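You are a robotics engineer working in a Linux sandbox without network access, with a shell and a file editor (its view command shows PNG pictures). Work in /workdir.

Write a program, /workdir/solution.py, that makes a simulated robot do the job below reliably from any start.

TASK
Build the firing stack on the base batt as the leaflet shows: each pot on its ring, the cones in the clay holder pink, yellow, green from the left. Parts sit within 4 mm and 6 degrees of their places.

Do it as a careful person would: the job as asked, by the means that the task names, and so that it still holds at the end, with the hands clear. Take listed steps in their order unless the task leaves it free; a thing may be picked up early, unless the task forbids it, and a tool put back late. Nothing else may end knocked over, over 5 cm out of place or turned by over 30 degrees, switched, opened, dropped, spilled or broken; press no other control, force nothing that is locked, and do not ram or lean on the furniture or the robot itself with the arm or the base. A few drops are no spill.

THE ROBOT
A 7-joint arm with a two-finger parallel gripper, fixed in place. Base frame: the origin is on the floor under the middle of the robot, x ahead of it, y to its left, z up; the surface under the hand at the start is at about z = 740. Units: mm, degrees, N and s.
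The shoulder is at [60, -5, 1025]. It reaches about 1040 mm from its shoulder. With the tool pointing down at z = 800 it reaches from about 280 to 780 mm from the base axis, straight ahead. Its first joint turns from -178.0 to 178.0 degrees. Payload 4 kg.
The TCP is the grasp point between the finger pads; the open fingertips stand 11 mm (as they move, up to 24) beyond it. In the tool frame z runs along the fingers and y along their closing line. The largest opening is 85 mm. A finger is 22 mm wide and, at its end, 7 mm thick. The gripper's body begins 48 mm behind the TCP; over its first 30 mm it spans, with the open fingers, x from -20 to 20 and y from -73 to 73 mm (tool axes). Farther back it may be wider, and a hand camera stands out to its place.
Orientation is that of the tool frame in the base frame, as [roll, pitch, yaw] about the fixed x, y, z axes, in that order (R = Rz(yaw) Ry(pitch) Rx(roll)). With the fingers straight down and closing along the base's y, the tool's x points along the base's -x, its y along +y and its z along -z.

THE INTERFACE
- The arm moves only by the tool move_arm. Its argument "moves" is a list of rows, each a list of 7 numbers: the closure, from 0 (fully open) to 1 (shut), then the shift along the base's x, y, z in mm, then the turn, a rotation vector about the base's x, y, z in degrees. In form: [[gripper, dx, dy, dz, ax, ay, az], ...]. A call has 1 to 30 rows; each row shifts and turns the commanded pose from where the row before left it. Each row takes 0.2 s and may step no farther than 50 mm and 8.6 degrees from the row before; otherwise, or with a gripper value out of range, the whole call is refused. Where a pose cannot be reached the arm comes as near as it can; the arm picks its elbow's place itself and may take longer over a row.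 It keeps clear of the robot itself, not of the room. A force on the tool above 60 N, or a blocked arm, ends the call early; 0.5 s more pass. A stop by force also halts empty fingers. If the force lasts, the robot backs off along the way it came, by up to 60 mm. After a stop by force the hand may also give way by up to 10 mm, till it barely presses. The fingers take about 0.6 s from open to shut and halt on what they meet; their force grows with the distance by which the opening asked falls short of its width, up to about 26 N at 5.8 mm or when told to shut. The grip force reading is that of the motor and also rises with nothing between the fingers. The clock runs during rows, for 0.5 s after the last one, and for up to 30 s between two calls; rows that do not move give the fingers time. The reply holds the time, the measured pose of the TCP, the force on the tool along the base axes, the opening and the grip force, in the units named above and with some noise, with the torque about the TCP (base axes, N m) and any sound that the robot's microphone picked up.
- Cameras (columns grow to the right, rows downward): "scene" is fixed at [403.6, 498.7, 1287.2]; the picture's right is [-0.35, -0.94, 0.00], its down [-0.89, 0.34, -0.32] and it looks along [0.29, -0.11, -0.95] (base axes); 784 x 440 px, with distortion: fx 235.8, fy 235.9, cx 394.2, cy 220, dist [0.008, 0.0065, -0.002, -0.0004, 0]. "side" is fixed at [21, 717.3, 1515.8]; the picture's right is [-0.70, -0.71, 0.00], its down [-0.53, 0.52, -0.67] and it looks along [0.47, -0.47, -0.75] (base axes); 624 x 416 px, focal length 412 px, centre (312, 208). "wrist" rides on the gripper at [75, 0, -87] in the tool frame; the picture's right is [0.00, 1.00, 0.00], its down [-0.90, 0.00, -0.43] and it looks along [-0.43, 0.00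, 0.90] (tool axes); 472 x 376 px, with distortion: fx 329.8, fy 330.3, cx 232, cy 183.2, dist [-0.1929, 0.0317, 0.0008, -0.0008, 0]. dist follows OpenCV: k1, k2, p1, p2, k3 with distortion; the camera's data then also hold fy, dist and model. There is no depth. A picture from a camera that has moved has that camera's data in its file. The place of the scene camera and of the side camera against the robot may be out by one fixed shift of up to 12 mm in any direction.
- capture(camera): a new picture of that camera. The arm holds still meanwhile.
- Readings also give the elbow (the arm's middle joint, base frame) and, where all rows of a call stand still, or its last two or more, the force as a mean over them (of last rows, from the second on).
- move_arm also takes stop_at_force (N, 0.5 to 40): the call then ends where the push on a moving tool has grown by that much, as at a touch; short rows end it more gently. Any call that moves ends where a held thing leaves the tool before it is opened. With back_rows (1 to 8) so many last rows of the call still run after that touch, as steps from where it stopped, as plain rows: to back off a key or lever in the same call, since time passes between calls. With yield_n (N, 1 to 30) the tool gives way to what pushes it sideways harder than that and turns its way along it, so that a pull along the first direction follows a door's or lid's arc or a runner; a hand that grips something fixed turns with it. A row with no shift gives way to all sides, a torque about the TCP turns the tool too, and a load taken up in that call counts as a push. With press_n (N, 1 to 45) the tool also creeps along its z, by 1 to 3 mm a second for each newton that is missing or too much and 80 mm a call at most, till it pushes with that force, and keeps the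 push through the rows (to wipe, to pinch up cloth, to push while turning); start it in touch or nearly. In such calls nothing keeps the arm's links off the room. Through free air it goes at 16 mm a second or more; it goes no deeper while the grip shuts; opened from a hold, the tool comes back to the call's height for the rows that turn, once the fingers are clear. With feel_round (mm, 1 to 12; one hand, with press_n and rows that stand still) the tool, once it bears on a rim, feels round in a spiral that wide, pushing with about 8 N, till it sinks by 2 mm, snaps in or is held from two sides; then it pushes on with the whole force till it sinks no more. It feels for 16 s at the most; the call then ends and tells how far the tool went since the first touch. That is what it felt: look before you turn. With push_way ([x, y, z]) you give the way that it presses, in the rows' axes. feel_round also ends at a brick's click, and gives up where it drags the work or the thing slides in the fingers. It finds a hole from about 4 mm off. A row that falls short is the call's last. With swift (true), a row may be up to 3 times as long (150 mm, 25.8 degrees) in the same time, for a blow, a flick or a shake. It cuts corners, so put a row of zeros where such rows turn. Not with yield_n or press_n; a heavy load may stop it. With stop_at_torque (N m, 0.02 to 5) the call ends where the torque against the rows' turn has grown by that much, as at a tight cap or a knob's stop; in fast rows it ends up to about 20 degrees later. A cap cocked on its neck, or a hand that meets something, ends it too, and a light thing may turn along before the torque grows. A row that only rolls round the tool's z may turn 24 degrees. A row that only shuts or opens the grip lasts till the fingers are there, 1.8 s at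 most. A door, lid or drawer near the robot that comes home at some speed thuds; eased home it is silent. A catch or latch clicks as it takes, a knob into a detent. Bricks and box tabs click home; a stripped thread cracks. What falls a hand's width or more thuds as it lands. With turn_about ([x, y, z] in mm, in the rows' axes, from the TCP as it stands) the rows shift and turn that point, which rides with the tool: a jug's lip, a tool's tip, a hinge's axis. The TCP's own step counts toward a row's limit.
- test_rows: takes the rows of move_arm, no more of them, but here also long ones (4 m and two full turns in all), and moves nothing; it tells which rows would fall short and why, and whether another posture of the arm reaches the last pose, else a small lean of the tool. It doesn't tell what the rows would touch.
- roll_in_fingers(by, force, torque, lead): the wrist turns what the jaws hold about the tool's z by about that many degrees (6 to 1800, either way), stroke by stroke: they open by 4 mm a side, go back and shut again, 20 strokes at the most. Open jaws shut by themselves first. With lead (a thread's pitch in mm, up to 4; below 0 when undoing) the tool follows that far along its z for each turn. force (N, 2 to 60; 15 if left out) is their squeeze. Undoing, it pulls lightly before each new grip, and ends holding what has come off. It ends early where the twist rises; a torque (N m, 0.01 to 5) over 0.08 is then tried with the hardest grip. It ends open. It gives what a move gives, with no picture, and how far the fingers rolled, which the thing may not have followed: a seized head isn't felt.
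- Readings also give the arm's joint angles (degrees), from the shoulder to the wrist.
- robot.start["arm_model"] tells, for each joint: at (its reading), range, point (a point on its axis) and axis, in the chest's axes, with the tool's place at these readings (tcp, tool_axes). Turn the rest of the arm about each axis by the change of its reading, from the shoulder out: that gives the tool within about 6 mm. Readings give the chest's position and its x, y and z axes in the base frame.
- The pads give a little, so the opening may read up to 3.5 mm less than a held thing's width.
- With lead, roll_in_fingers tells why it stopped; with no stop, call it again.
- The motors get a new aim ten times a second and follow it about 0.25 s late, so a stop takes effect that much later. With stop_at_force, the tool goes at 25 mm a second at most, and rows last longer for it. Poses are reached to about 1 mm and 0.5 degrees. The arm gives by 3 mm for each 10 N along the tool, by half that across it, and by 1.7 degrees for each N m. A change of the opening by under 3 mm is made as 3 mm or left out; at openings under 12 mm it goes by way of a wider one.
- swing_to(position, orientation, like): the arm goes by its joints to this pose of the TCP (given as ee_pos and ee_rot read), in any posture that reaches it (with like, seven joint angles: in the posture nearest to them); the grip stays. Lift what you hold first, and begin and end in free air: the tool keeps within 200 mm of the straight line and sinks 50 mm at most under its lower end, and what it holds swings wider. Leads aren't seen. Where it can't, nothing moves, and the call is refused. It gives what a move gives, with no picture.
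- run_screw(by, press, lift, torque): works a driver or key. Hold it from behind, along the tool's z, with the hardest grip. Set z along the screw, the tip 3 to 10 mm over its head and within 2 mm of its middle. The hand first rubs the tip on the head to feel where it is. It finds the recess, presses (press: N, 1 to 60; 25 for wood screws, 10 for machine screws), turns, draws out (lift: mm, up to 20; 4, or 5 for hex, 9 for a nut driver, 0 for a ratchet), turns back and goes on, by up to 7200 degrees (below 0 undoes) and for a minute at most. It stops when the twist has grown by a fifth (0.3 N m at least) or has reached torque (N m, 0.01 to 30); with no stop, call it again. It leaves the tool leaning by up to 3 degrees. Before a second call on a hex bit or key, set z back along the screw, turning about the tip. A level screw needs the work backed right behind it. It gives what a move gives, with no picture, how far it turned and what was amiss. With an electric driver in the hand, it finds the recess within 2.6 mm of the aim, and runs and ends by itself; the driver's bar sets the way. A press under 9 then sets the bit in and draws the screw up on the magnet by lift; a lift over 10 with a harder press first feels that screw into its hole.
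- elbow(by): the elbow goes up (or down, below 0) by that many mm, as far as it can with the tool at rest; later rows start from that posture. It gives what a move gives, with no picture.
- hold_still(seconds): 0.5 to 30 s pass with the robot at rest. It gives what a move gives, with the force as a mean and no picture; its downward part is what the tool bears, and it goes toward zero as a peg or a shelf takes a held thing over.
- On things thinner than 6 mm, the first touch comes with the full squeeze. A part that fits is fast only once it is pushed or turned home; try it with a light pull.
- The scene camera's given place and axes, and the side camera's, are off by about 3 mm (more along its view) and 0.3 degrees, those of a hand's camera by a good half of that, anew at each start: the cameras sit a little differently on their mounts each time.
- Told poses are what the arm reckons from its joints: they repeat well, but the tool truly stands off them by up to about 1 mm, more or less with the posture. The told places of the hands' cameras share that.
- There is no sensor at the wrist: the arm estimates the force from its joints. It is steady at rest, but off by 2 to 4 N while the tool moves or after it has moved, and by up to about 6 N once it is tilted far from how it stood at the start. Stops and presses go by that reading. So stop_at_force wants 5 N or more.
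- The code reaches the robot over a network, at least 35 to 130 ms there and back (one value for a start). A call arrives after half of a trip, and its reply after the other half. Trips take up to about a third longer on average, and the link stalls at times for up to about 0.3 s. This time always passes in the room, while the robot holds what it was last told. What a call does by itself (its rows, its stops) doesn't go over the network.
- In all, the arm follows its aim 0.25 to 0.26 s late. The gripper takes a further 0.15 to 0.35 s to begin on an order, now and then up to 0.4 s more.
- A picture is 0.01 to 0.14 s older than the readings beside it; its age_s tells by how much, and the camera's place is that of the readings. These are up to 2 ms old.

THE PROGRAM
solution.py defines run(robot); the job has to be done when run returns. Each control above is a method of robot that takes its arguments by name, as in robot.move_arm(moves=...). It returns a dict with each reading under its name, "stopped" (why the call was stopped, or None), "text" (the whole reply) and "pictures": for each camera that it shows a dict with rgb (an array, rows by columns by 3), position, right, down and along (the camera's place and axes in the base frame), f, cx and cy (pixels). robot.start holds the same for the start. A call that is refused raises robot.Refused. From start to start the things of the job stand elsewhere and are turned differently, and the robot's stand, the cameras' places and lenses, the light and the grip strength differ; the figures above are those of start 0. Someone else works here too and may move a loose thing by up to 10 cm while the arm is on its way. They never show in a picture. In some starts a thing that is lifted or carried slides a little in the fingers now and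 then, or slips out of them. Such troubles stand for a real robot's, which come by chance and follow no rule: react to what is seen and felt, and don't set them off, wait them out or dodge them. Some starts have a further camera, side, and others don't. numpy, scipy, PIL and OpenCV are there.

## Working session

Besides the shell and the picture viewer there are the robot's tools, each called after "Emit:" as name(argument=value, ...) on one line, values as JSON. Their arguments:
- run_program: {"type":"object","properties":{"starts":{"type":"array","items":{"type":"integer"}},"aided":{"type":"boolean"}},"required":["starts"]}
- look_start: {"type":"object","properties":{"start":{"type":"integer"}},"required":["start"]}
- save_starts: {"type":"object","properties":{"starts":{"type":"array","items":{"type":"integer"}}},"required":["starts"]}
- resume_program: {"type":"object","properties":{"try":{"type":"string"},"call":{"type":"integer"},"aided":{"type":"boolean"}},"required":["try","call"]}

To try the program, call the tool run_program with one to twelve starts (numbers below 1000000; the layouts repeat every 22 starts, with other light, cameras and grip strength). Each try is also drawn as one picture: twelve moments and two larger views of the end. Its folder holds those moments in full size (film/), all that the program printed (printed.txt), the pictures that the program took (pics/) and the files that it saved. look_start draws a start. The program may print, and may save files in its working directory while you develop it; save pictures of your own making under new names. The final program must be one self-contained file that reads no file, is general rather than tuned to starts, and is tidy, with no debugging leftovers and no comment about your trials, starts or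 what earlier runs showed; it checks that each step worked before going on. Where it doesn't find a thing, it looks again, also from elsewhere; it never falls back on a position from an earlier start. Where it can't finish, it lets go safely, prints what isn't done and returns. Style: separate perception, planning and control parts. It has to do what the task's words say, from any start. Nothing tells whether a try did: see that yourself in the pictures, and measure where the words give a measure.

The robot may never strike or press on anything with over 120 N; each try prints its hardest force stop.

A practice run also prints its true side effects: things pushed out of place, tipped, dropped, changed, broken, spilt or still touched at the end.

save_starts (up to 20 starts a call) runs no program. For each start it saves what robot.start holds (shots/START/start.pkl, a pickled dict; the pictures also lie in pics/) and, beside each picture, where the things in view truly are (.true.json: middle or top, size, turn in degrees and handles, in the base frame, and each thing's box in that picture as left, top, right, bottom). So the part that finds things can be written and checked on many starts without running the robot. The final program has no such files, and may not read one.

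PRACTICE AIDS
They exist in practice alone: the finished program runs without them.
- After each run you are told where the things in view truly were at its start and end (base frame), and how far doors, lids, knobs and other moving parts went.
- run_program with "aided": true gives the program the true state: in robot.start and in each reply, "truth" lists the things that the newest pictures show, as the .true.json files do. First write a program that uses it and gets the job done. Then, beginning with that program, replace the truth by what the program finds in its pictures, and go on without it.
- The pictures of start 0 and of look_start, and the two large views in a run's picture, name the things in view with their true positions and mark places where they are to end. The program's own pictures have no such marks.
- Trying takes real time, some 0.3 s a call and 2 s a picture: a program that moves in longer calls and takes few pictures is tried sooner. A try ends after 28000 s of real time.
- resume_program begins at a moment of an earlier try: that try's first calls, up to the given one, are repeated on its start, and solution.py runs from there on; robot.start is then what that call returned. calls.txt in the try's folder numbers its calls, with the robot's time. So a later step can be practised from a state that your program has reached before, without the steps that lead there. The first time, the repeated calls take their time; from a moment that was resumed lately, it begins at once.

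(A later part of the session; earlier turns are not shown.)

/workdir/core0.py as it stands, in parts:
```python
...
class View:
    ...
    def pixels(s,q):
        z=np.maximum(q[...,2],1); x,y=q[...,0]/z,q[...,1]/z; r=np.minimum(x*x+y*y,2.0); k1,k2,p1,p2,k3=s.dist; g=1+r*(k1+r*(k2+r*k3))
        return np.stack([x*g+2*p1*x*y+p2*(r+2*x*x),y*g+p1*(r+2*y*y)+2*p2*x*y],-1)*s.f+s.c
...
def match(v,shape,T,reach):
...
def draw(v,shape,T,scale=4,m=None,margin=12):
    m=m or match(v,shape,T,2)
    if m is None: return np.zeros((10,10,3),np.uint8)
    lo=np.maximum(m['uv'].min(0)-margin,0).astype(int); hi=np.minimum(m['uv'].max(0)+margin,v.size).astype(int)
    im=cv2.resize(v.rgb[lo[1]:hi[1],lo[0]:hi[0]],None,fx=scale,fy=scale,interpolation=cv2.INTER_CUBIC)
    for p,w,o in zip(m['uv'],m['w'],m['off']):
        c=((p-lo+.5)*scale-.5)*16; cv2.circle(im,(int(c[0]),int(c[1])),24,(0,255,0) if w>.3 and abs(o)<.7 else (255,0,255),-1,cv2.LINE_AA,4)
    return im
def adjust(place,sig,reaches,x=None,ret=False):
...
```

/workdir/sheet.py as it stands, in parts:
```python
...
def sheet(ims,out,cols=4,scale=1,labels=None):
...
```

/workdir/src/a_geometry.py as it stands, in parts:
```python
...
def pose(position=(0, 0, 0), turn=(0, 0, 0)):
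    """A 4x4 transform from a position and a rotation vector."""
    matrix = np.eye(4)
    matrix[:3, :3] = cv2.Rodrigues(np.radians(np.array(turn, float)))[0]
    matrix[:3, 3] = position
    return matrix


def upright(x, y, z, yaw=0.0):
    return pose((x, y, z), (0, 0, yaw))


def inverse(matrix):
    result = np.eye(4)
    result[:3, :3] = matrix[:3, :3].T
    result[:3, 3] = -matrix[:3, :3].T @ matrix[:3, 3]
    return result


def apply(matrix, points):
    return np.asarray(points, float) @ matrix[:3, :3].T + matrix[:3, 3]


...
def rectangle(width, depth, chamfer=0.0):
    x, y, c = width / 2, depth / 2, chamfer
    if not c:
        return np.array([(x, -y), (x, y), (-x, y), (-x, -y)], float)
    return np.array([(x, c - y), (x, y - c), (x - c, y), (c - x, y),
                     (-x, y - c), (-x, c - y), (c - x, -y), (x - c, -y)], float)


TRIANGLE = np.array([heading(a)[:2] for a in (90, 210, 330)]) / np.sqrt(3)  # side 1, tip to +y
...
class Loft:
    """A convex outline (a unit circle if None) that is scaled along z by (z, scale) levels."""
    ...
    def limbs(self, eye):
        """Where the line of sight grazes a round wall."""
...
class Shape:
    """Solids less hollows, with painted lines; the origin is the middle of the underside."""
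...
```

View /workdir/v/a.png

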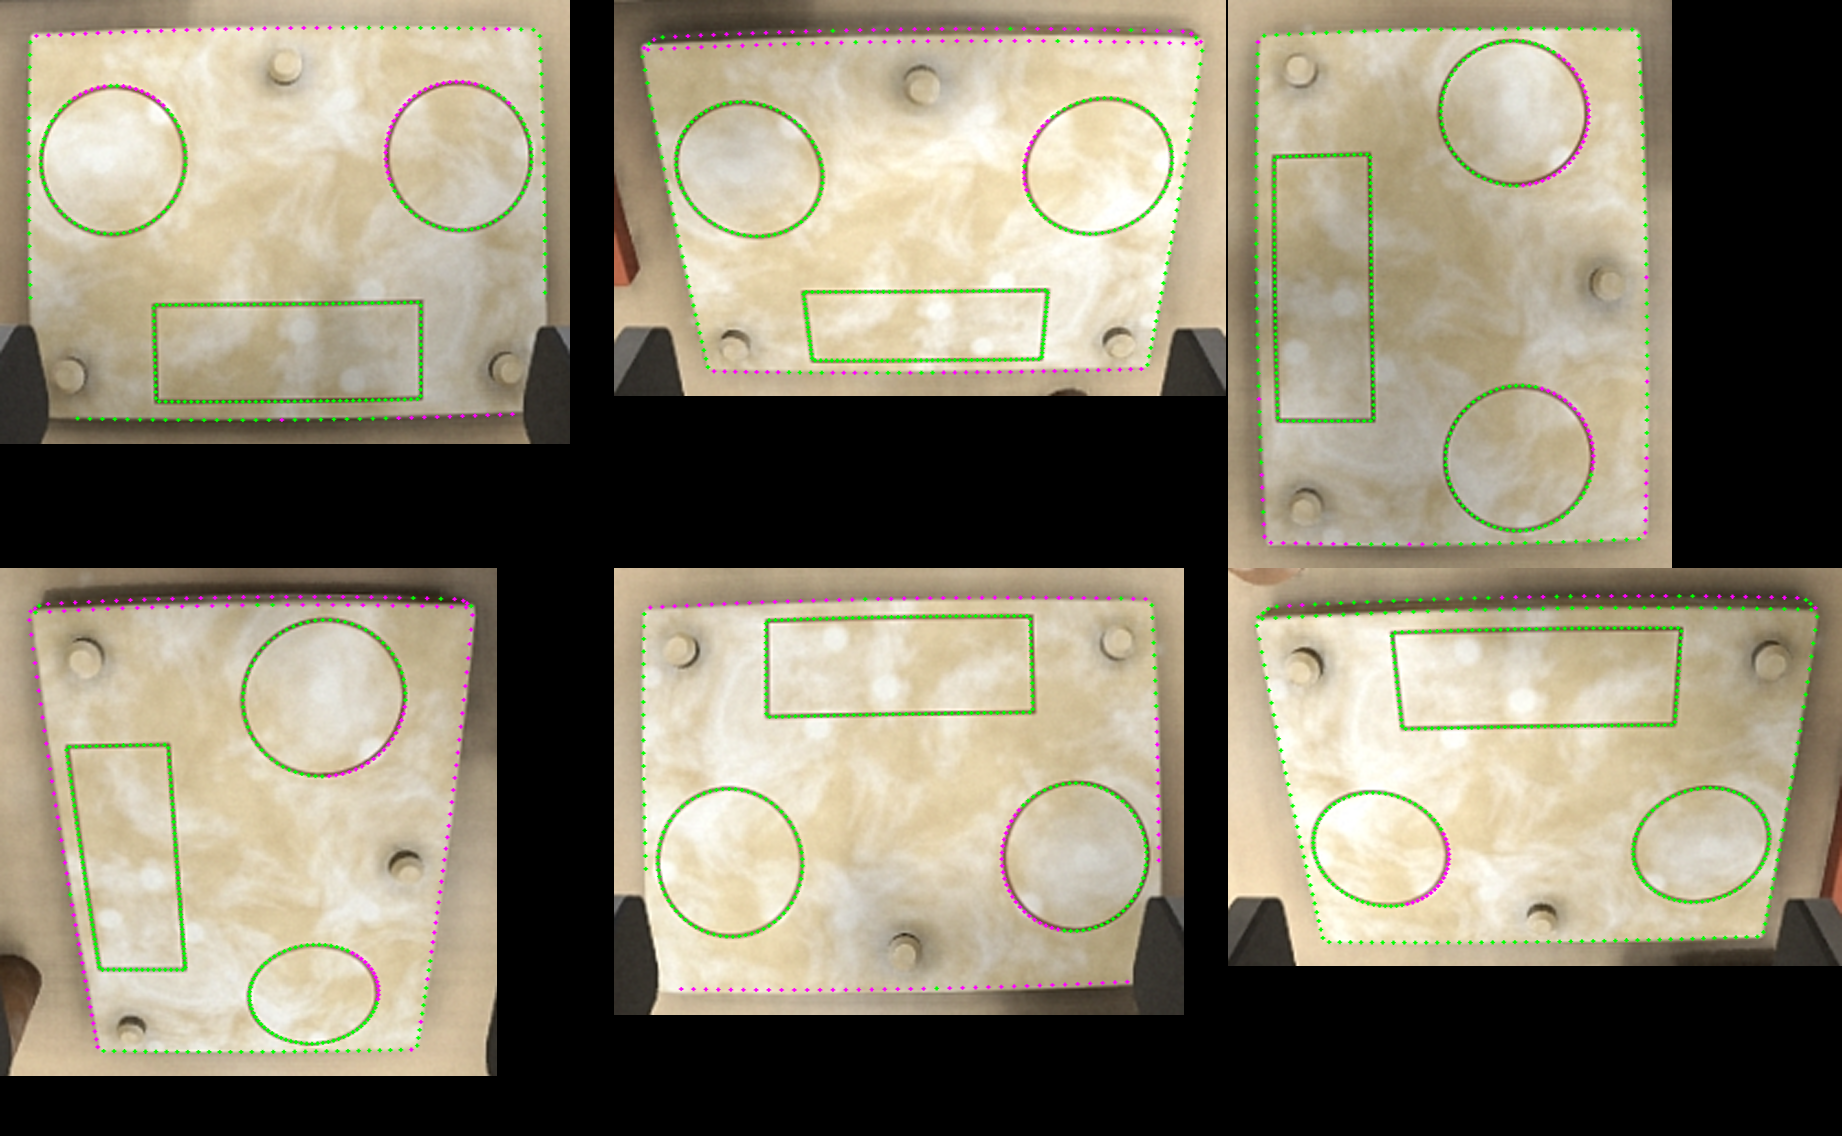

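```bash
cd /workdir; cat >> core0.py <<'EOF'
from scipy.spatial import cKDTree
def shapefit(place,P,reaches=(4,3,2,2,1.5),quiet=False):
    "P: dict name->(value,sigma); place(dict)->items"
    names=list(P); x0=np.array([P[k][0] for k in names],float); sig=np.array([P[k][1] for k in names],float); x=x0.copy()
    f=lambda x: place(dict(zip(names,x)))
    def allsamples(s,T): return np.vstack([s.fixed]+[l.limbs(inverse(T)[:3,3]) for l in s.solids])
    for reach in reaches:
        items=f(x); M=[match(v,s,T,reach) for v,s,T in items]
        def res(x,idx=None):
            out=[]
            for k,((v,s,T),m) in enumerate(zip(f(x),M)):
                if m is None: continue
                A=allsamples(s,T); key=lambda S:np.c_[S[:,:3],S[:,3:6]*5,S[:,6:12]*2]
                j=cKDTree(key(A)).query(key(m['S']))[1]; p=A[j,:3]; p=p+A[j,3:6]*((m['S'][:,:3]-p)*A[j,3:6]).sum(1)[:,None]
                out.append(((v.pixels(apply(T,p))-m['target'])*m['n']).sum(1))
            return np.concatenate(out)
        r0=res(x); J=np.stack([(res(x+np.eye(len(x))[i]*.03)-r0)/.03 for i in range(len(x))],1); w0=np.concatenate([m['w'] for m in M if m]); d=np.zeros(len(x))
        for it in range(6):
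            r=r0+J@d; c=reach*(1 if it==0 else .4); w=w0/(1+(r/c)**2)**2; A=J.T@(J*w[:,None])+np.diag(1/sig**2); d=-np.linalg.solve(A,J.T@(w*r0)+(x-x0)/sig**2)
        x=x+d
    r=r0+J@d; sd=np.sqrt(np.diag(np.linalg.inv(A)))
    if not quiet: print('rms',round(np.sqrt((w*r*r).sum()/w.sum()),3),' '.join(f'{k}={a:.2f}({b:.2f})' for k,a,b in zip(names,x,sd)))
    return dict(zip(names,x))
EOF
cat > t1.py <<'EOF'
exec(open('core0.py').read()); from sheet import sheet
np.set_printoptions(suppress=True,precision=2,linewidth=160)
L=pickle.load(open('runs/004_start0/log.pkl','rb')); V=[View(o['pictures']['wrist']) for t,o in L]
def batt(p):
    h=p['h']; pegs=[Loft([(h,p['pr']),(22.5,p['pr']),(24,p['pr2'])],at=a,spacing=1.5) for a in ((p['px'],p['py']),(-p['px'],p['py']),(0,p['pb']))]
    return Shape([Loft([(0,1),(h,1)],rectangle(200,150),spacing=5)]+pegs,lines=[Loft([(h-1,p['rr']),(h,p['rr'])],at=(s*p['rx'],p['ry'])) for s in (1,-1)]+[Loft([(h-1,1),(h,1)],rectangle(p['wx'],p['wy']),at=(0,p['cy']))])
def shelf(p):
    holes=[Loft([(0,p['hr']),(8,p['hr'])],at=a,spacing=1.5) for a in ((p['hx'],p['hy']),(-p['hx'],p['hy']),(0,p['hb']))]+[Loft([(0,1),(8,1)],rectangle(p['sw'],p['sl'],3),at=(s*p['sx'],p['sy'])) for s in (1,-1)]
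    return Shape([Loft([(0,1),(8,1)],rectangle(200,150),spacing=5)],holes,[Loft([(7,p['srr']),(8,p['srr'])],at=(s*p['srx'],p['sry'])) for s in (1,-1)])
def place(p):
    C=pose([p['cx_'],p['cy_'],p['cz_']],[p['a'],p['b'],p['c']]); B=batt(p); S=shelf(p)
    return [(V[i],B,inverse(V[i].told@C)@upright(p['X'],p['Y'],740+p['Z'],p['A'])) for i in (0,1,2,3,4,5,12,14,27,29)]+[(V[i],S,inverse(V[i].told@C)@upright(p['X2'],p['Y2'],758+p['Z'],p['A2'])) for i in (6,7,8,9,10,11,21,22)]+[(V[i],S,inverse(V[i].told@C)@upright(p['X3'],p['Y3'],758+p['Z'],p['A3'])) for i in (42,43,44)]
P=dict(cx_=(2.9,5),cy_=(-1.5,5),cz_=(-4,5),a=(-.3,1),b=(-.3,1),c=(.3,1),X=(455,3),Y=(138,3),Z=(0,3),A=(-179.5,2),X2=(566,3),Y2=(-54,3),A2=(-90.3,2),X3=(535,3),Y3=(517,3),A3=(-86,2),
 h=(16,3),pr=(6.5,1),pr2=(5.5,1),px=(83,2),py=(-56,2),pb=(59,2),rr=(28.4,1),rx=(66.5,1),ry=(25,1),wx=(102,1),wy=(37.5,1),cy=(-49,1),
 hr=(8,1),hx=(83,1),hy=(-56,1),hb=(59,1),sw=(23.5,1),sl=(48,1),sx=(22,1),sy=(1,1),srr=(28.4,1),srx=(66.5,1),sry=(25,1))
p=shapefit(place,P,(4,3,2,1.5))
pickle.dump(p,open('p_flat.pkl','wb'))
for v,s,T in place(p):
    x,rms,sup,M=adjust(lambda x:[(v,s,T@pose(x))],[3,3,3],[2,2,1.5]); x2,rms2,sup,M=adjust(lambda x:[(v,s,T@pose(x[:3],x[3:]))],[3,3,3,1,1,1],[2,2,1.5]); print((v.told@T)[:3,:3]@x,round(rms,2),x2,round(rms2,2),round(sup,2))
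sheet([draw(v,s,T,2.2) for v,s,T in place(p)[1:21:3]],'v/a.png',cols=3)
EOF
time python3 t1.py
```

```text
rms 0.27 cx_=0.33(0.15) cy_=-0.36(0.14) cz_=-2.26(0.06) a=-0.12(0.03) b=0.23(0.03) c=-0.12(0.02) X=455.61(0.03) Y=137.36(0.05) Z=-0.77(0.05) A=-179.01(0.03) X2=566.46(0.04) Y2=-54.43(0.03) A2=-89.93(0.02) X3=534.33(0.05) Y3=516.36(0.05) A3=-85.89(0.04) h=15.74(0.07) pr=5.38(0.06) pr2=4.75(0.08) px=82.43(0.08) py=-56.25(0.09) pb=57.28(0.11) rr=28.00(0.03) rx=66.18(0.05) ry=24.06(0.06) wx=100.92(0.14) wy=36.98(0.08) cy=-49.42(0.06) hr=8.21(0.03) hx=83.21(0.07) hy=-57.03(0.07) hb=58.18(0.08) sw=23.99(0.08) sl=47.94(0.11) sx=21.98(0.04) sy=0.11(0.06) srr=28.00(0.03) srx=66.15(0.04) sry=24.13(0.05)
[ 0.06 -0.   -0.59] 0.2 [-0.02 -0.09 -0.79 -0.45 -0.16 -0.01] 0.2 0.89
[ 0.16 -0.01  0.15] 0.2 [-0.17 -0.12 -0.02 -0.3   0.18  0.  ] 0.19 0.83
[ 0.23  0.49 -0.84] 0.22 [-0.24 -0.5  -0.85 -0.13 -0.03  0.02] 0.21 0.88
[-0.13  0.16 -0.4 ] 0.2 [ 0.18 -0.16 -0.45  0.03 -0.08  0.02] 0.2 0.9
[0.43 0.06 0.22] 0.21 [-0.42  0.    0.34  0.32  0.35 -0.03] 0.2 0.88
[-0.07 -0.34 -0.5 ] 0.21 [ 0.09  0.28 -0.49 -0.13  0.1  -0.04] 0.21 0.86
[-0.28 -0.28 -0.54] 0.21 [ 0.32  0.22 -0.53 -0.08 -0.04 -0.09] 0.2 0.88
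[-1.    0.1   0.08] 0.18 [ 1.26 -0.14 -0.07 -0.06 -0.16  0.04] 0.17 0.88
[-0.2   0.12  0.45] 0.2 [ 0.24 -0.14  0.66  0.13 -0.28 -0.  ] 0.19 0.91
[-0.45 -0.32  0.21] 0.19 [0.36 0.37 0.3  0.03 0.   0.14] 0.16 0.8
[ 0.21 -0.23  0.58] 0.15 [ 0.23  0.18  0.57  0.31  0.13 -0.08] 0.12 1.0
[-0.21 -0.07 -0.32] 0.18 [ 0.07 -0.23 -0.33  0.23  0.02  0.03] 0.17 0.98
[0.25 0.15 0.03] 0.13 [-0.14  0.25  0.04 -0.05  0.05  0.03] 0.12 1.0
[-0.59 -0.32 -0.6 ] 0.14 [ 0.34 -0.49 -0.53  0.1   0.08 -0.02] 0.13 0.99
[ 0.02  0.1  -0.44] 0.14 [-0.04  0.02 -0.46 -0.04  0.36  0.03] 0.12 1.0
[-0.09 -0.32  0.42] 0.19 [ 0.13 -0.12  0.21  0.18  0.2   0.03] 0.16 1.0
[0.01 0.18 0.29] 0.16 [-0.13 -0.04  0.28 -0.09 -0.15  0.09] 0.15 0.97
[-0.42 -0.18 -0.44] 0.15 [ 0.24 -0.32 -0.37  0.1  -0.03 -0.02] 0.15 0.93
[-0.19  0.65  0.04] 0.14 [-0.66 -0.13  0.09 -0.21  0.06 -0.03] 0.14 0.98
[-0.06 -0.2  -0.07] 0.15 [ 0.2  -0.07 -0.08 -0.01  0.09 -0.06] 0.14 0.94
[0.21 0.02 0.25] 0.15 [ 0.    0.23  0.27  0.08  0.08 -0.04] 0.15 0.98
real	0m8.792s
user	0m8.684s
sys	0m0.607s
```

```bash
cd /workdir; cat > t2.py <<'EOF'
exec(open('core0.py').read()); from sheet import sheet
import sys
np.set_printoptions(suppress=True,precision=2,linewidth=160)
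V=[View(o['pictures']['wrist']) for t,o in pickle.load(open('runs/004_start0/log.pkl','rb'))]
H={t:View(o['pictures']['wrist'],o['last']['width']) for t,o in pickle.load(open('runs/005_start0/log.pkl','rb'))}
Sc={t:(View(o['pictures']['scene'],None),o['last']) for t,o in pickle.load(open('runs/006_start0/log.pkl','rb'))}
C=pose([.33,-.36,-2.26],[-.12,.23,-.12]); out=[]
def job(name,build,P,xy,views,yaw=0,side=None,zs=0,fy=False):
    if len(sys.argv)>1 and name not in sys.argv: return
    P=dict(P); P.update(X=(xy[0]+1,3),Y=(xy[1],3),A=(yaw,3 if fy else .001))
    for i in range(len(views)):
        for a in 'xyz': P[f'_{a}{i}']=(0,.3)
    sv=[]
    if side:
        sv=[Sc[side+'_17'],Sc[side+'_55']]
        for a,v0 in zip('xyz',(0,0,0)): P['_s'+a]=(v0,6)
        for a in 'abc': P['_s'+a]=(0,1)
    def place(p):
        S=build(p); it=[(v,S,inverse(v.told@C)@upright(p['X']+p[f'_x{i}'],p['Y']+p[f'_y{i}'],739.4+p[f'_z{i}'],p['A'])) for i,v in enumerate(views)]
        for v,d in sv:
            T=pose(d['ee_pos']); T[:3,:3]=Rotation.from_euler('xyz',d['ee_rot'],degrees=True).as_matrix()
            it.append((v,S,pose([p['_sx']+SO[0],p['_sy']+SO[1],p['_sz']+SO[2]])@inverse(v.told)@T@pose((0,0,zs),(0,180,0))@upright(0,0,0,-90 if fy else 0)@pose((0,0,0),[p['_sa'],p['_sb'],p['_sc']])))
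        return it
    p=shapefit(place,P,(4,3,2,2,1.5),quiet=True)
    print(name,' '.join(f'{k}={v:.2f}' for k,v in p.items() if not k.startswith('_') or k[1]=='s'))
    it=place(p)
    for v,s,T in ([it[1],it[len(views)-1]]+it[len(views):][:1]): 
        im=draw(v,s,T,4); k=330/max(im.shape[:2]); out.append(cv2.resize(im,None,fx=k,fy=k,interpolation=cv2.INTER_AREA))
SO=(-3.5,-7,-2)
def G(**k): return {a:(b,1.) for a,b in k.items()}
job('bowl',lambda p:Shape([Loft([(0,p['r0']),(p['z1'],p['r1']),(p['z2'],p['r2']),(p['h'],p['r3'])])],[Loft([(8,p['ri']),(p['h'],p['ri'])])]),G(r0=16,z1=4.5,r1=16.8,z2=16,r2=26,h=36,r3=27.5,ri=24.5),(409,-193),[V[i] for i in(18,19,20,15,16,17)]+[H['bowl_pre'],H['bowl_closed']],side='bowl',zs=32.5)
job('cup',lambda p:Shape([Loft([(0,p['r0']),(p['z1'],p['r1']),(p['h'],p['r3'])])],[Loft([(5,p['ri']),(p['h'],p['ri'])])]),G(r0=19.5,z1=3.5,r1=22,h=42,r3=22.8,ri=19.5),(598,-206),[V[i] for i in(21,22,23,8,9)]+[H['cup_pre'],H['cup_closed']],side='cup',zs=45.5)
job('jar',lambda p:Shape([Loft([(0,p['r0']),(p['z1'],p['r1']),(p['h'],p['r3'])])],[Loft([(5,p['ri']),(p['h'],p['ri'])])]),G(r0=23,z1=3.5,r1=26,h=42,r3=26,ri=22),(451,286),[V[i] for i in(27,28,29,2,3,40,41)]+[H['jar_pre'],H['jar_closed']])
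job('vase',lambda p:Shape([Loft([(0,p['r0']),(p['z1'],p['r1']),(p['z2'],p['r2']),(p['z3'],p['r3']),(p['h'],p['r4'])])],[Loft([(5,p['ri']),(p['h'],p['ri'])])]),G(r0=18.5,z1=13,r1=25,z2=43,r2=25,z3=54,r3=14,h=66,r4=14.8,ri=10.5),(406,-101),[V[i] for i in(15,16,17,18,19,24,25,26)],side='vase',zs=50.5)
prop=lambda p:Shape([Loft([(0,p['r']),(p['z1'],p['r'])]),Loft([(p['z1'],p['r2']),(p['z2'],p['r2']),(p['h'],p['r3'])],spacing=1.5)])
job('tall',prop,G(r=13.5,z1=80,r2=6.3,z2=92,h=94,r3=5),(399,419),[V[i] for i in(30,31,32,33,34,35)]+[H['tall_pre'],H['tall_closed']],side='tall',zs=72.5)
job('short',prop,G(r=13.5,z1=52,r2=6.3,z2=64,h=66,r3=5),(683,128),[V[i] for i in(12,13,14)]+[H['holder_pre'],H['cone_held']])
job('lid',lambda p:Shape([Loft([(0,p['r0']),(2,p['r1']),(p['z1'],p['r1'])]),Loft([(p['z1'],p['R']),(p['z2'],p['R'])]),Loft([(p['z2'],p['k0']),(p['z3'],p['k1']),(p['h'],p['k2'])],spacing=1.5)]),G(r0=18.5,r1=20,z1=7,R=27,z2=10.5,k0=7.5,z3=24,k1=9,h=27,k2=7),(326,456),[V[i] for i in(33,34,35,36,37,30,31)]+[H['lid_pre']],side='lid',zs=36.5)
job('dish',lambda p:Shape([Loft([(0,p['r0']),(p['z1'],p['r1']),(p['h'],p['r1'])])],[Loft([(3,p['ri']),(p['h'],p['ri'])])]),G(r0=25.5,z1=2.5,r1=27.5,h=12,ri=22),(315,582),[V[i] for i in(36,37,38,33,34)]+[H['dish_pre'],H['dish_closed']],side='dish',zs=22.5)
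job('cone',lambda p:Shape([Loft([(0,p['s0']),(p['z1'],p['s1']),(p['h'],p['s2'])],TRIANGLE,spacing=1.5)]),G(s0=19,z1=9,s1=19,h=58,s2=8),(706,244),[V[41],H['cone_pre'],H['cone_closed']],yaw=117,side='cone',zs=60.5,fy=True)
job('holder',lambda p:Shape([Loft([(0,1),(p['h'],1)],rectangle(p['w'],p['d']))],[Loft([(4,p['s']),(p['h'],p['s'])],TRIANGLE,at=(x*p['dx'],p['dy']),spacing=1.5) for x in(-1,0,1)]),G(h=14,w=96,d=32,s=21.5,dx=30,dy=-3),(598,121),[V[i] for i in(12,13,14,0,4,5)]+[H['holder_pre'],H['holder_closed']],yaw=-87,fy=True)
job('rack',lambda p:Shape([Loft([(0,1),(p['h'],1)],rectangle(p['w'],p['d']))],[Loft([(0,p['s']),(p['h'],p['s'])],at=(x*p['dx'],0),spacing=1.5) for x in(-1,0,1)]),G(h=12,w=124,d=44,s=12,dx=40),(581,324),[V[i] for i in(39,40,41,27,29)]+[H['cone_held']],yaw=-67,fy=True)
sheet(out,'v/a.png',cols=6)
EOF
time python3 t2.py
```

```text
bowl r0=15.99 z1=4.57 r1=16.65 z2=14.83 r2=25.99 h=36.05 r3=27.98 ri=24.09 X=409.65 Y=-193.14 A=-0.00 _sx=0.28 _sy=-2.13 _sz=2.64 _sa=0.21 _sb=0.02 _sc=0.00
cup r0=19.28 z1=3.81 r1=21.04 h=39.28 r3=21.42 ri=19.62 X=601.95 Y=-205.81 A=0.00 _sx=2.41 _sy=2.29 _sz=-9.23 _sa=-0.24 _sb=-0.02 _sc=-0.00
jar r0=22.14 z1=4.65 r1=25.96 h=42.21 r3=25.99 ri=21.88 X=452.33 Y=286.45 A=0.00
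vase r0=18.05 z1=12.28 r1=25.08 z2=41.98 r2=25.01 z3=54.47 r3=14.03 h=66.08 r4=14.96 ri=10.84 X=408.24 Y=-100.79 A=-0.00 _sx=0.92 _sy=1.47 _sz=2.16 _sa=-1.03 _sb=-0.58 _sc=0.00
tall r=13.52 z1=78.14 r2=6.48 z2=91.65 h=93.75 r3=4.63 X=399.78 Y=419.96 A=-0.00 _sx=3.37 _sy=2.37 _sz=8.10 _sa=-0.08 _sb=0.17 _sc=-0.00
short r=13.50 z1=50.49 r2=6.45 z2=64.03 h=65.80 r3=4.82 X=684.64 Y=128.59 A=0.00
lid r0=17.58 r1=17.61 z1=9.82 R=27.01 z2=10.02 k0=5.89 z3=24.13 k1=9.00 h=27.14 k2=6.94 X=326.85 Y=456.56 A=0.00 _sx=0.58 _sy=-0.27 _sz=-6.74 _sa=-1.19 _sb=0.83 _sc=0.00
dish r0=25.67 z1=2.14 r1=26.84 h=13.06 ri=22.68 X=316.18 Y=582.03 A=-0.00 _sx=0.72 _sy=0.72 _sz=0.96 _sa=0.06 _sb=-0.10 _sc=-0.00
cone s0=18.57 z1=9.63 s1=19.48 h=58.12 s2=7.84 X=709.35 Y=245.36 A=117.70 _sx=5.82 _sy=1.39 _sz=1.93 _sa=0.47 _sb=1.44 _sc=-0.46
holder h=13.86 w=95.75 d=31.81 s=22.09 dx=30.02 dy=-3.12 X=599.57 Y=122.07 A=-87.29
rack h=11.76 w=124.15 d=43.76 s=12.09 dx=40.16 X=578.83 Y=324.45 A=-67.02
real	0m14.106s
user	0m18.361s
sys	0m0.315s
```

View /workdir/v/a.png

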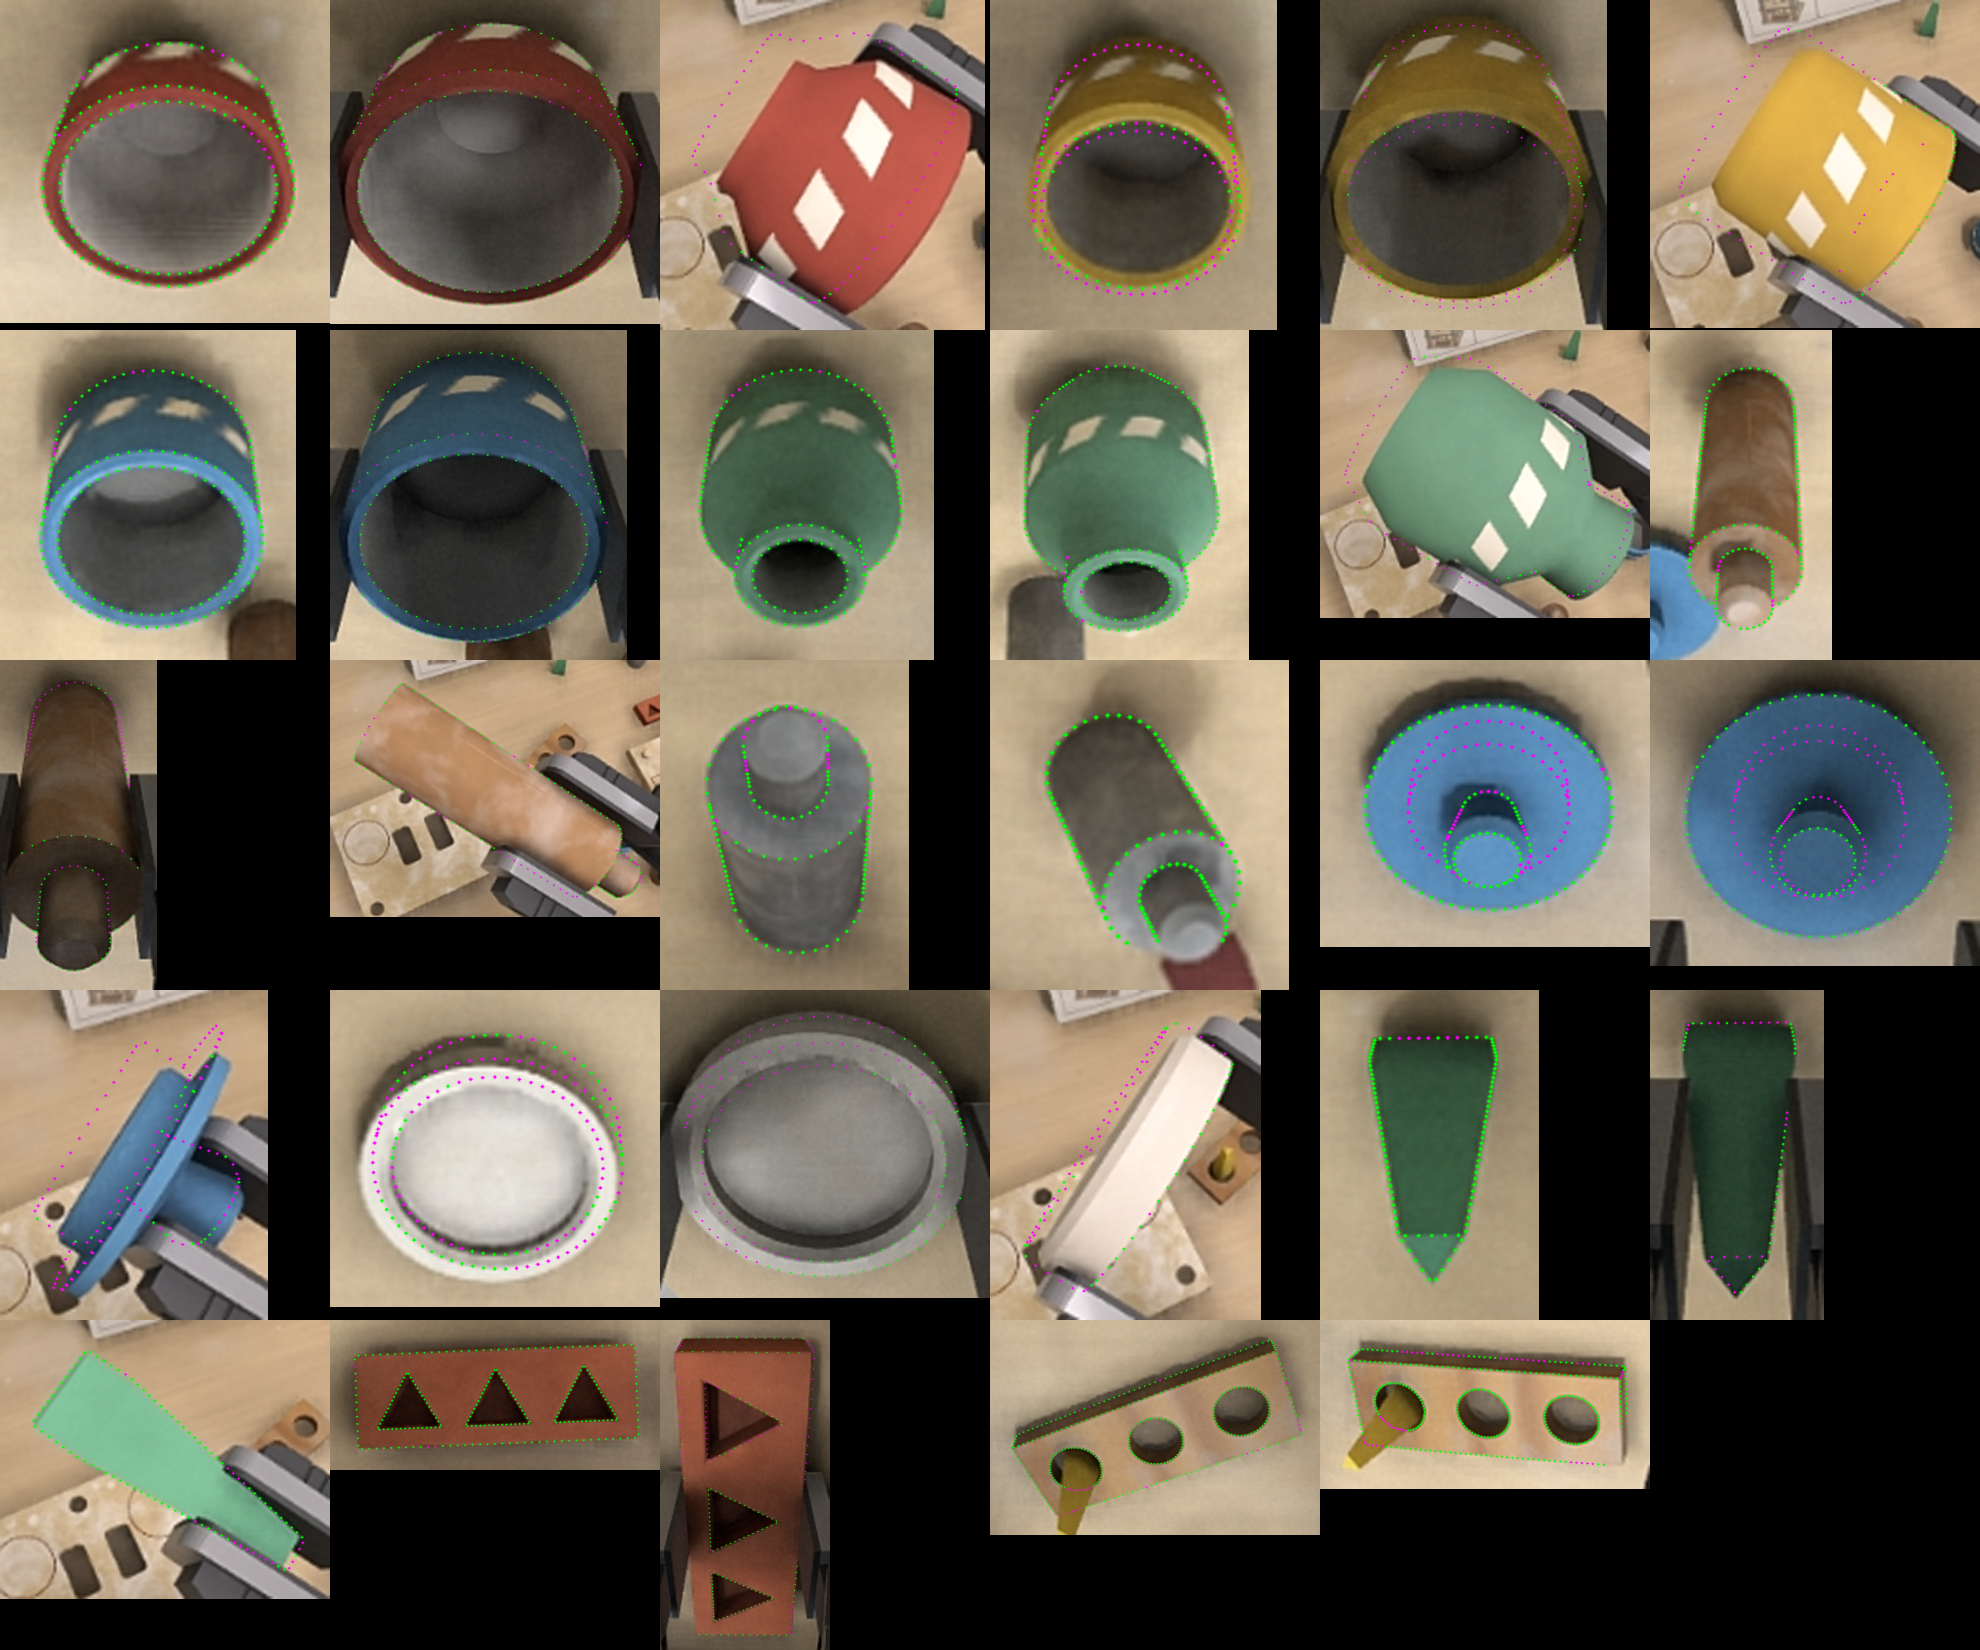

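```bash
cd /workdir; sed -i "s/^SO=.*/SO=(-.1,-4.6,6)/; s/(598,-206),\[V/(599,-206),[V/; s/(315,582),\[V/(314,582),[V/; s/z1=3.5,r1=22,h=42,r3=22.8,ri=19.5/z1=3.5,r1=21.5,h=42,r3=22.4,ri=18.7/; s/r0=25.5,z1=2.5,r1=27.5,h=12,ri=22/r0=26,z1=2.5,r1=28,h=10,ri=22/; s/(409,-193),\[V/(408.6,-193),[V/" t2.py; sed -i 's/shapefit(place,P,(4,3,2,2,1.5),quiet=True)/shapefit(place,P,(6,5,4,3,2,2,1.5),quiet=True)/; s/k=330/k=440/; s/cols=6/cols=4/' t2.py; python3 t2.py bowl cup lid dish
```

```text
bowl r0=15.88 z1=4.91 r1=16.95 z2=14.89 r2=25.96 h=36.12 r3=27.97 ri=24.08 X=409.68 Y=-193.14 A=-0.00 _sx=0.79 _sy=0.12 _sz=0.08 _sa=0.02 _sb=0.04 _sc=-0.00
cup r0=19.20 z1=3.36 r1=20.89 h=40.09 r3=20.27 ri=20.22 X=604.01 Y=-206.38 A=0.00 _sx=2.66 _sy=0.61 _sz=-5.08 _sa=1.89 _sb=-1.47 _sc=-0.00
lid r0=18.44 r1=19.96 z1=7.04 R=26.99 z2=10.13 k0=7.64 z3=24.05 k1=6.89 h=27.20 k2=6.92 X=326.85 Y=456.57 A=-0.00 _sx=0.02 _sy=-0.44 _sz=0.15 _sa=-0.06 _sb=-0.41 _sc=-0.00
dish r0=25.85 z1=-0.49 r1=25.20 h=9.67 ri=23.72 X=315.08 Y=583.28 A=0.00 _sx=0.19 _sy=0.34 _sz=-11.62 _sa=0.13 _sb=-0.28 _sc=-0.00
```

View /workdir/v/a.png

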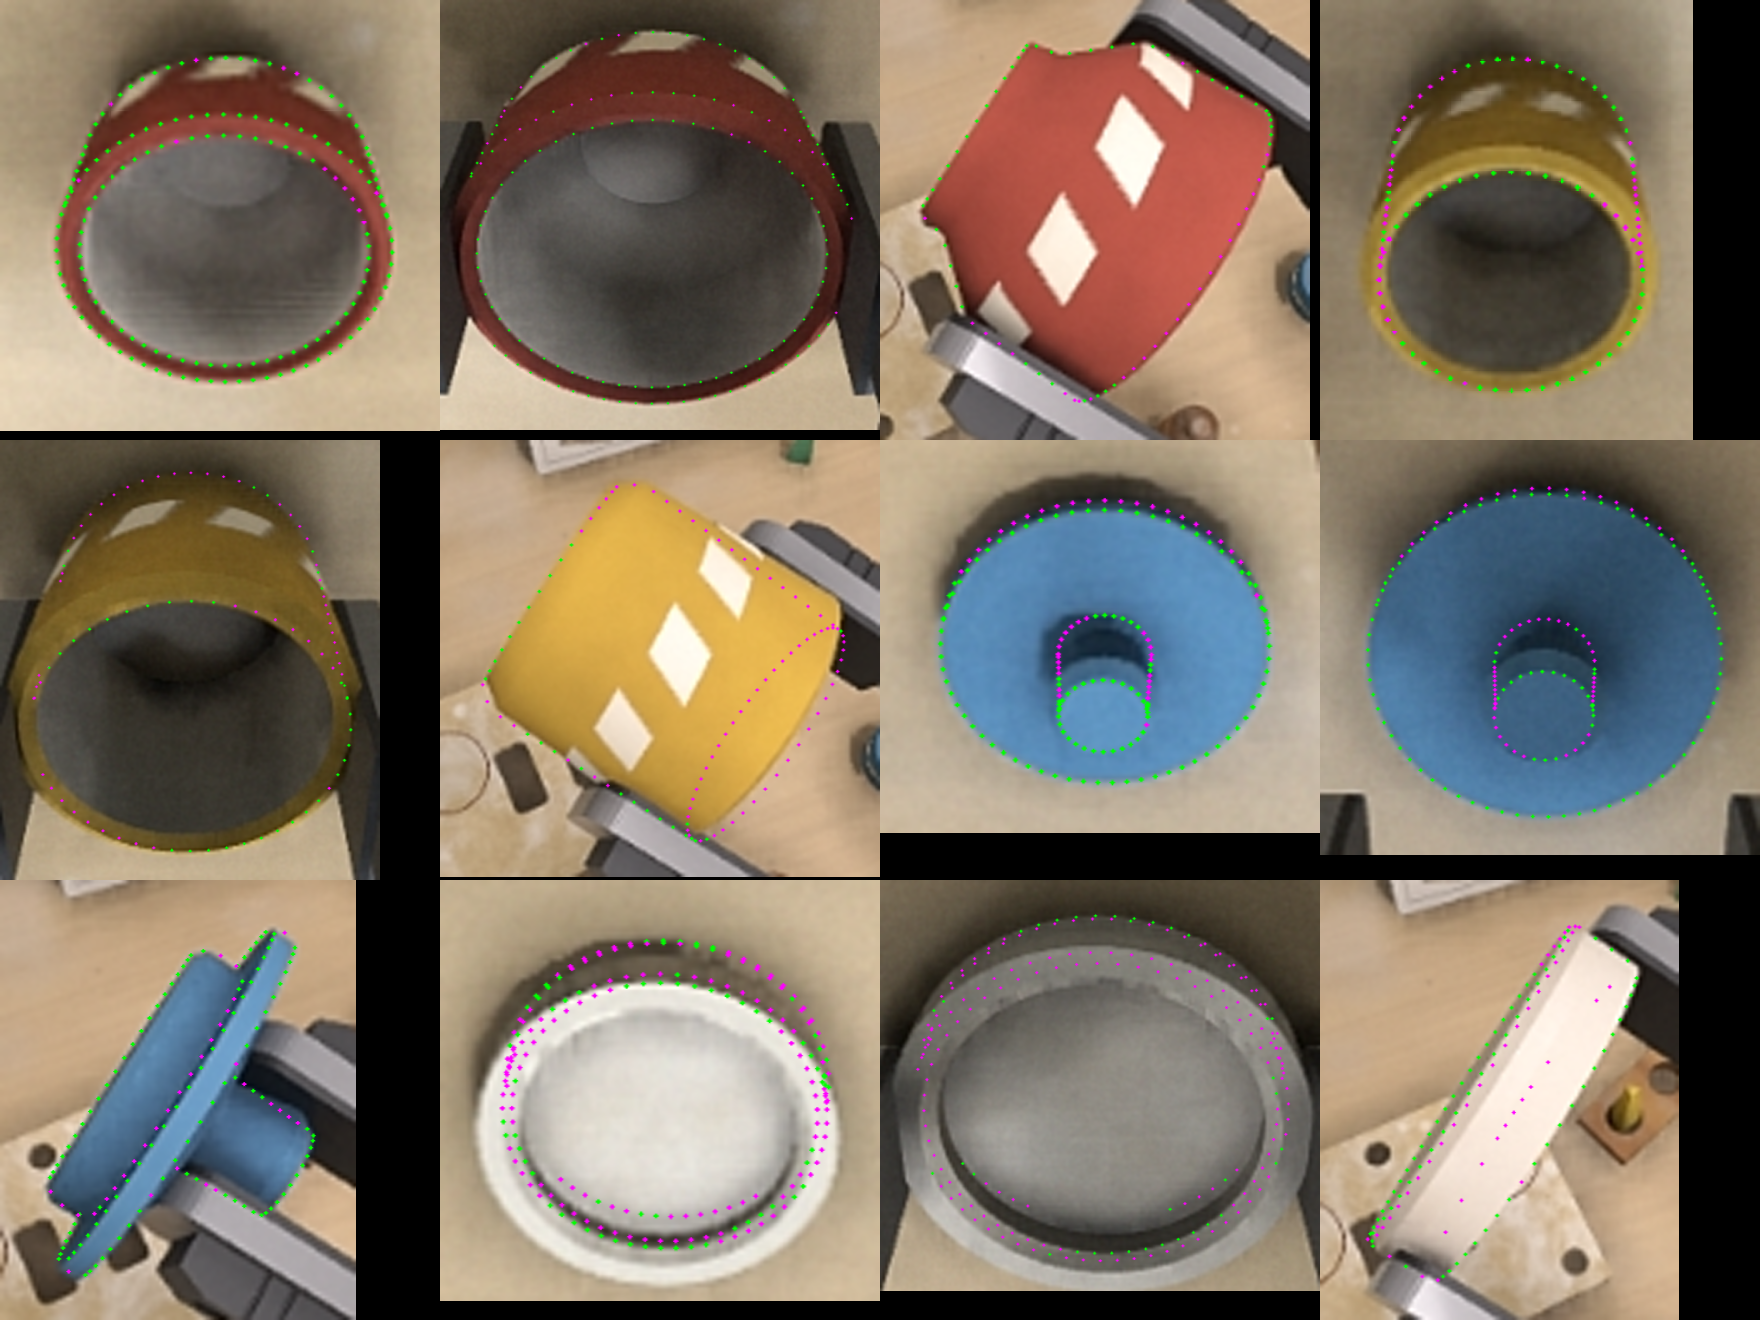

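```bash
cd /workdir; sed -i "s/(599,-206),\[V/(601,-206),[V/; s/(314,582),\[V/(312,581.5),[V/; s/r0=19.5,z1=3.5,r1=21.5,h=42,r3=22.4,ri=18.7/r0=19,z1=4,r1=22,h=40,r3=23,ri=19/; s/r0=26,z1=2.5,r1=28,h=10,ri=22/r0=26,z1=2.5,r1=28,h=11,ri=23.5/; s/k0=7.5,z3=24,k1=9/k0=7.5,z3=24,k1=8.8/" t2.py; sed -i 's/(6,5,4,3,2,2,1.5)/(3,3,2,2,2,1.5)/' t2.py; python3 t2.py cup dish lid
```

```text
cup r0=18.68 z1=3.50 r1=21.14 h=40.23 r3=21.68 ri=20.21 X=603.91 Y=-206.04 A=-0.00 _sx=1.86 _sy=0.15 _sz=-0.73 _sa=0.95 _sb=-1.77 _sc=0.00
lid r0=18.56 r1=20.03 z1=6.93 R=27.00 z2=10.05 k0=5.84 z3=24.13 k1=8.99 h=27.13 k2=6.94 X=326.83 Y=456.54 A=0.00 _sx=0.03 _sy=-0.33 _sz=0.22 _sa=-0.04 _sb=-0.30 _sc=-0.00
dish r0=25.93 z1=2.21 r1=27.48 h=11.00 ri=24.37 X=313.74 Y=581.30 A=0.00 _sx=-0.75 _sy=-0.60 _sz=-1.66 _sa=0.30 _sb=-0.57 _sc=-0.00
```

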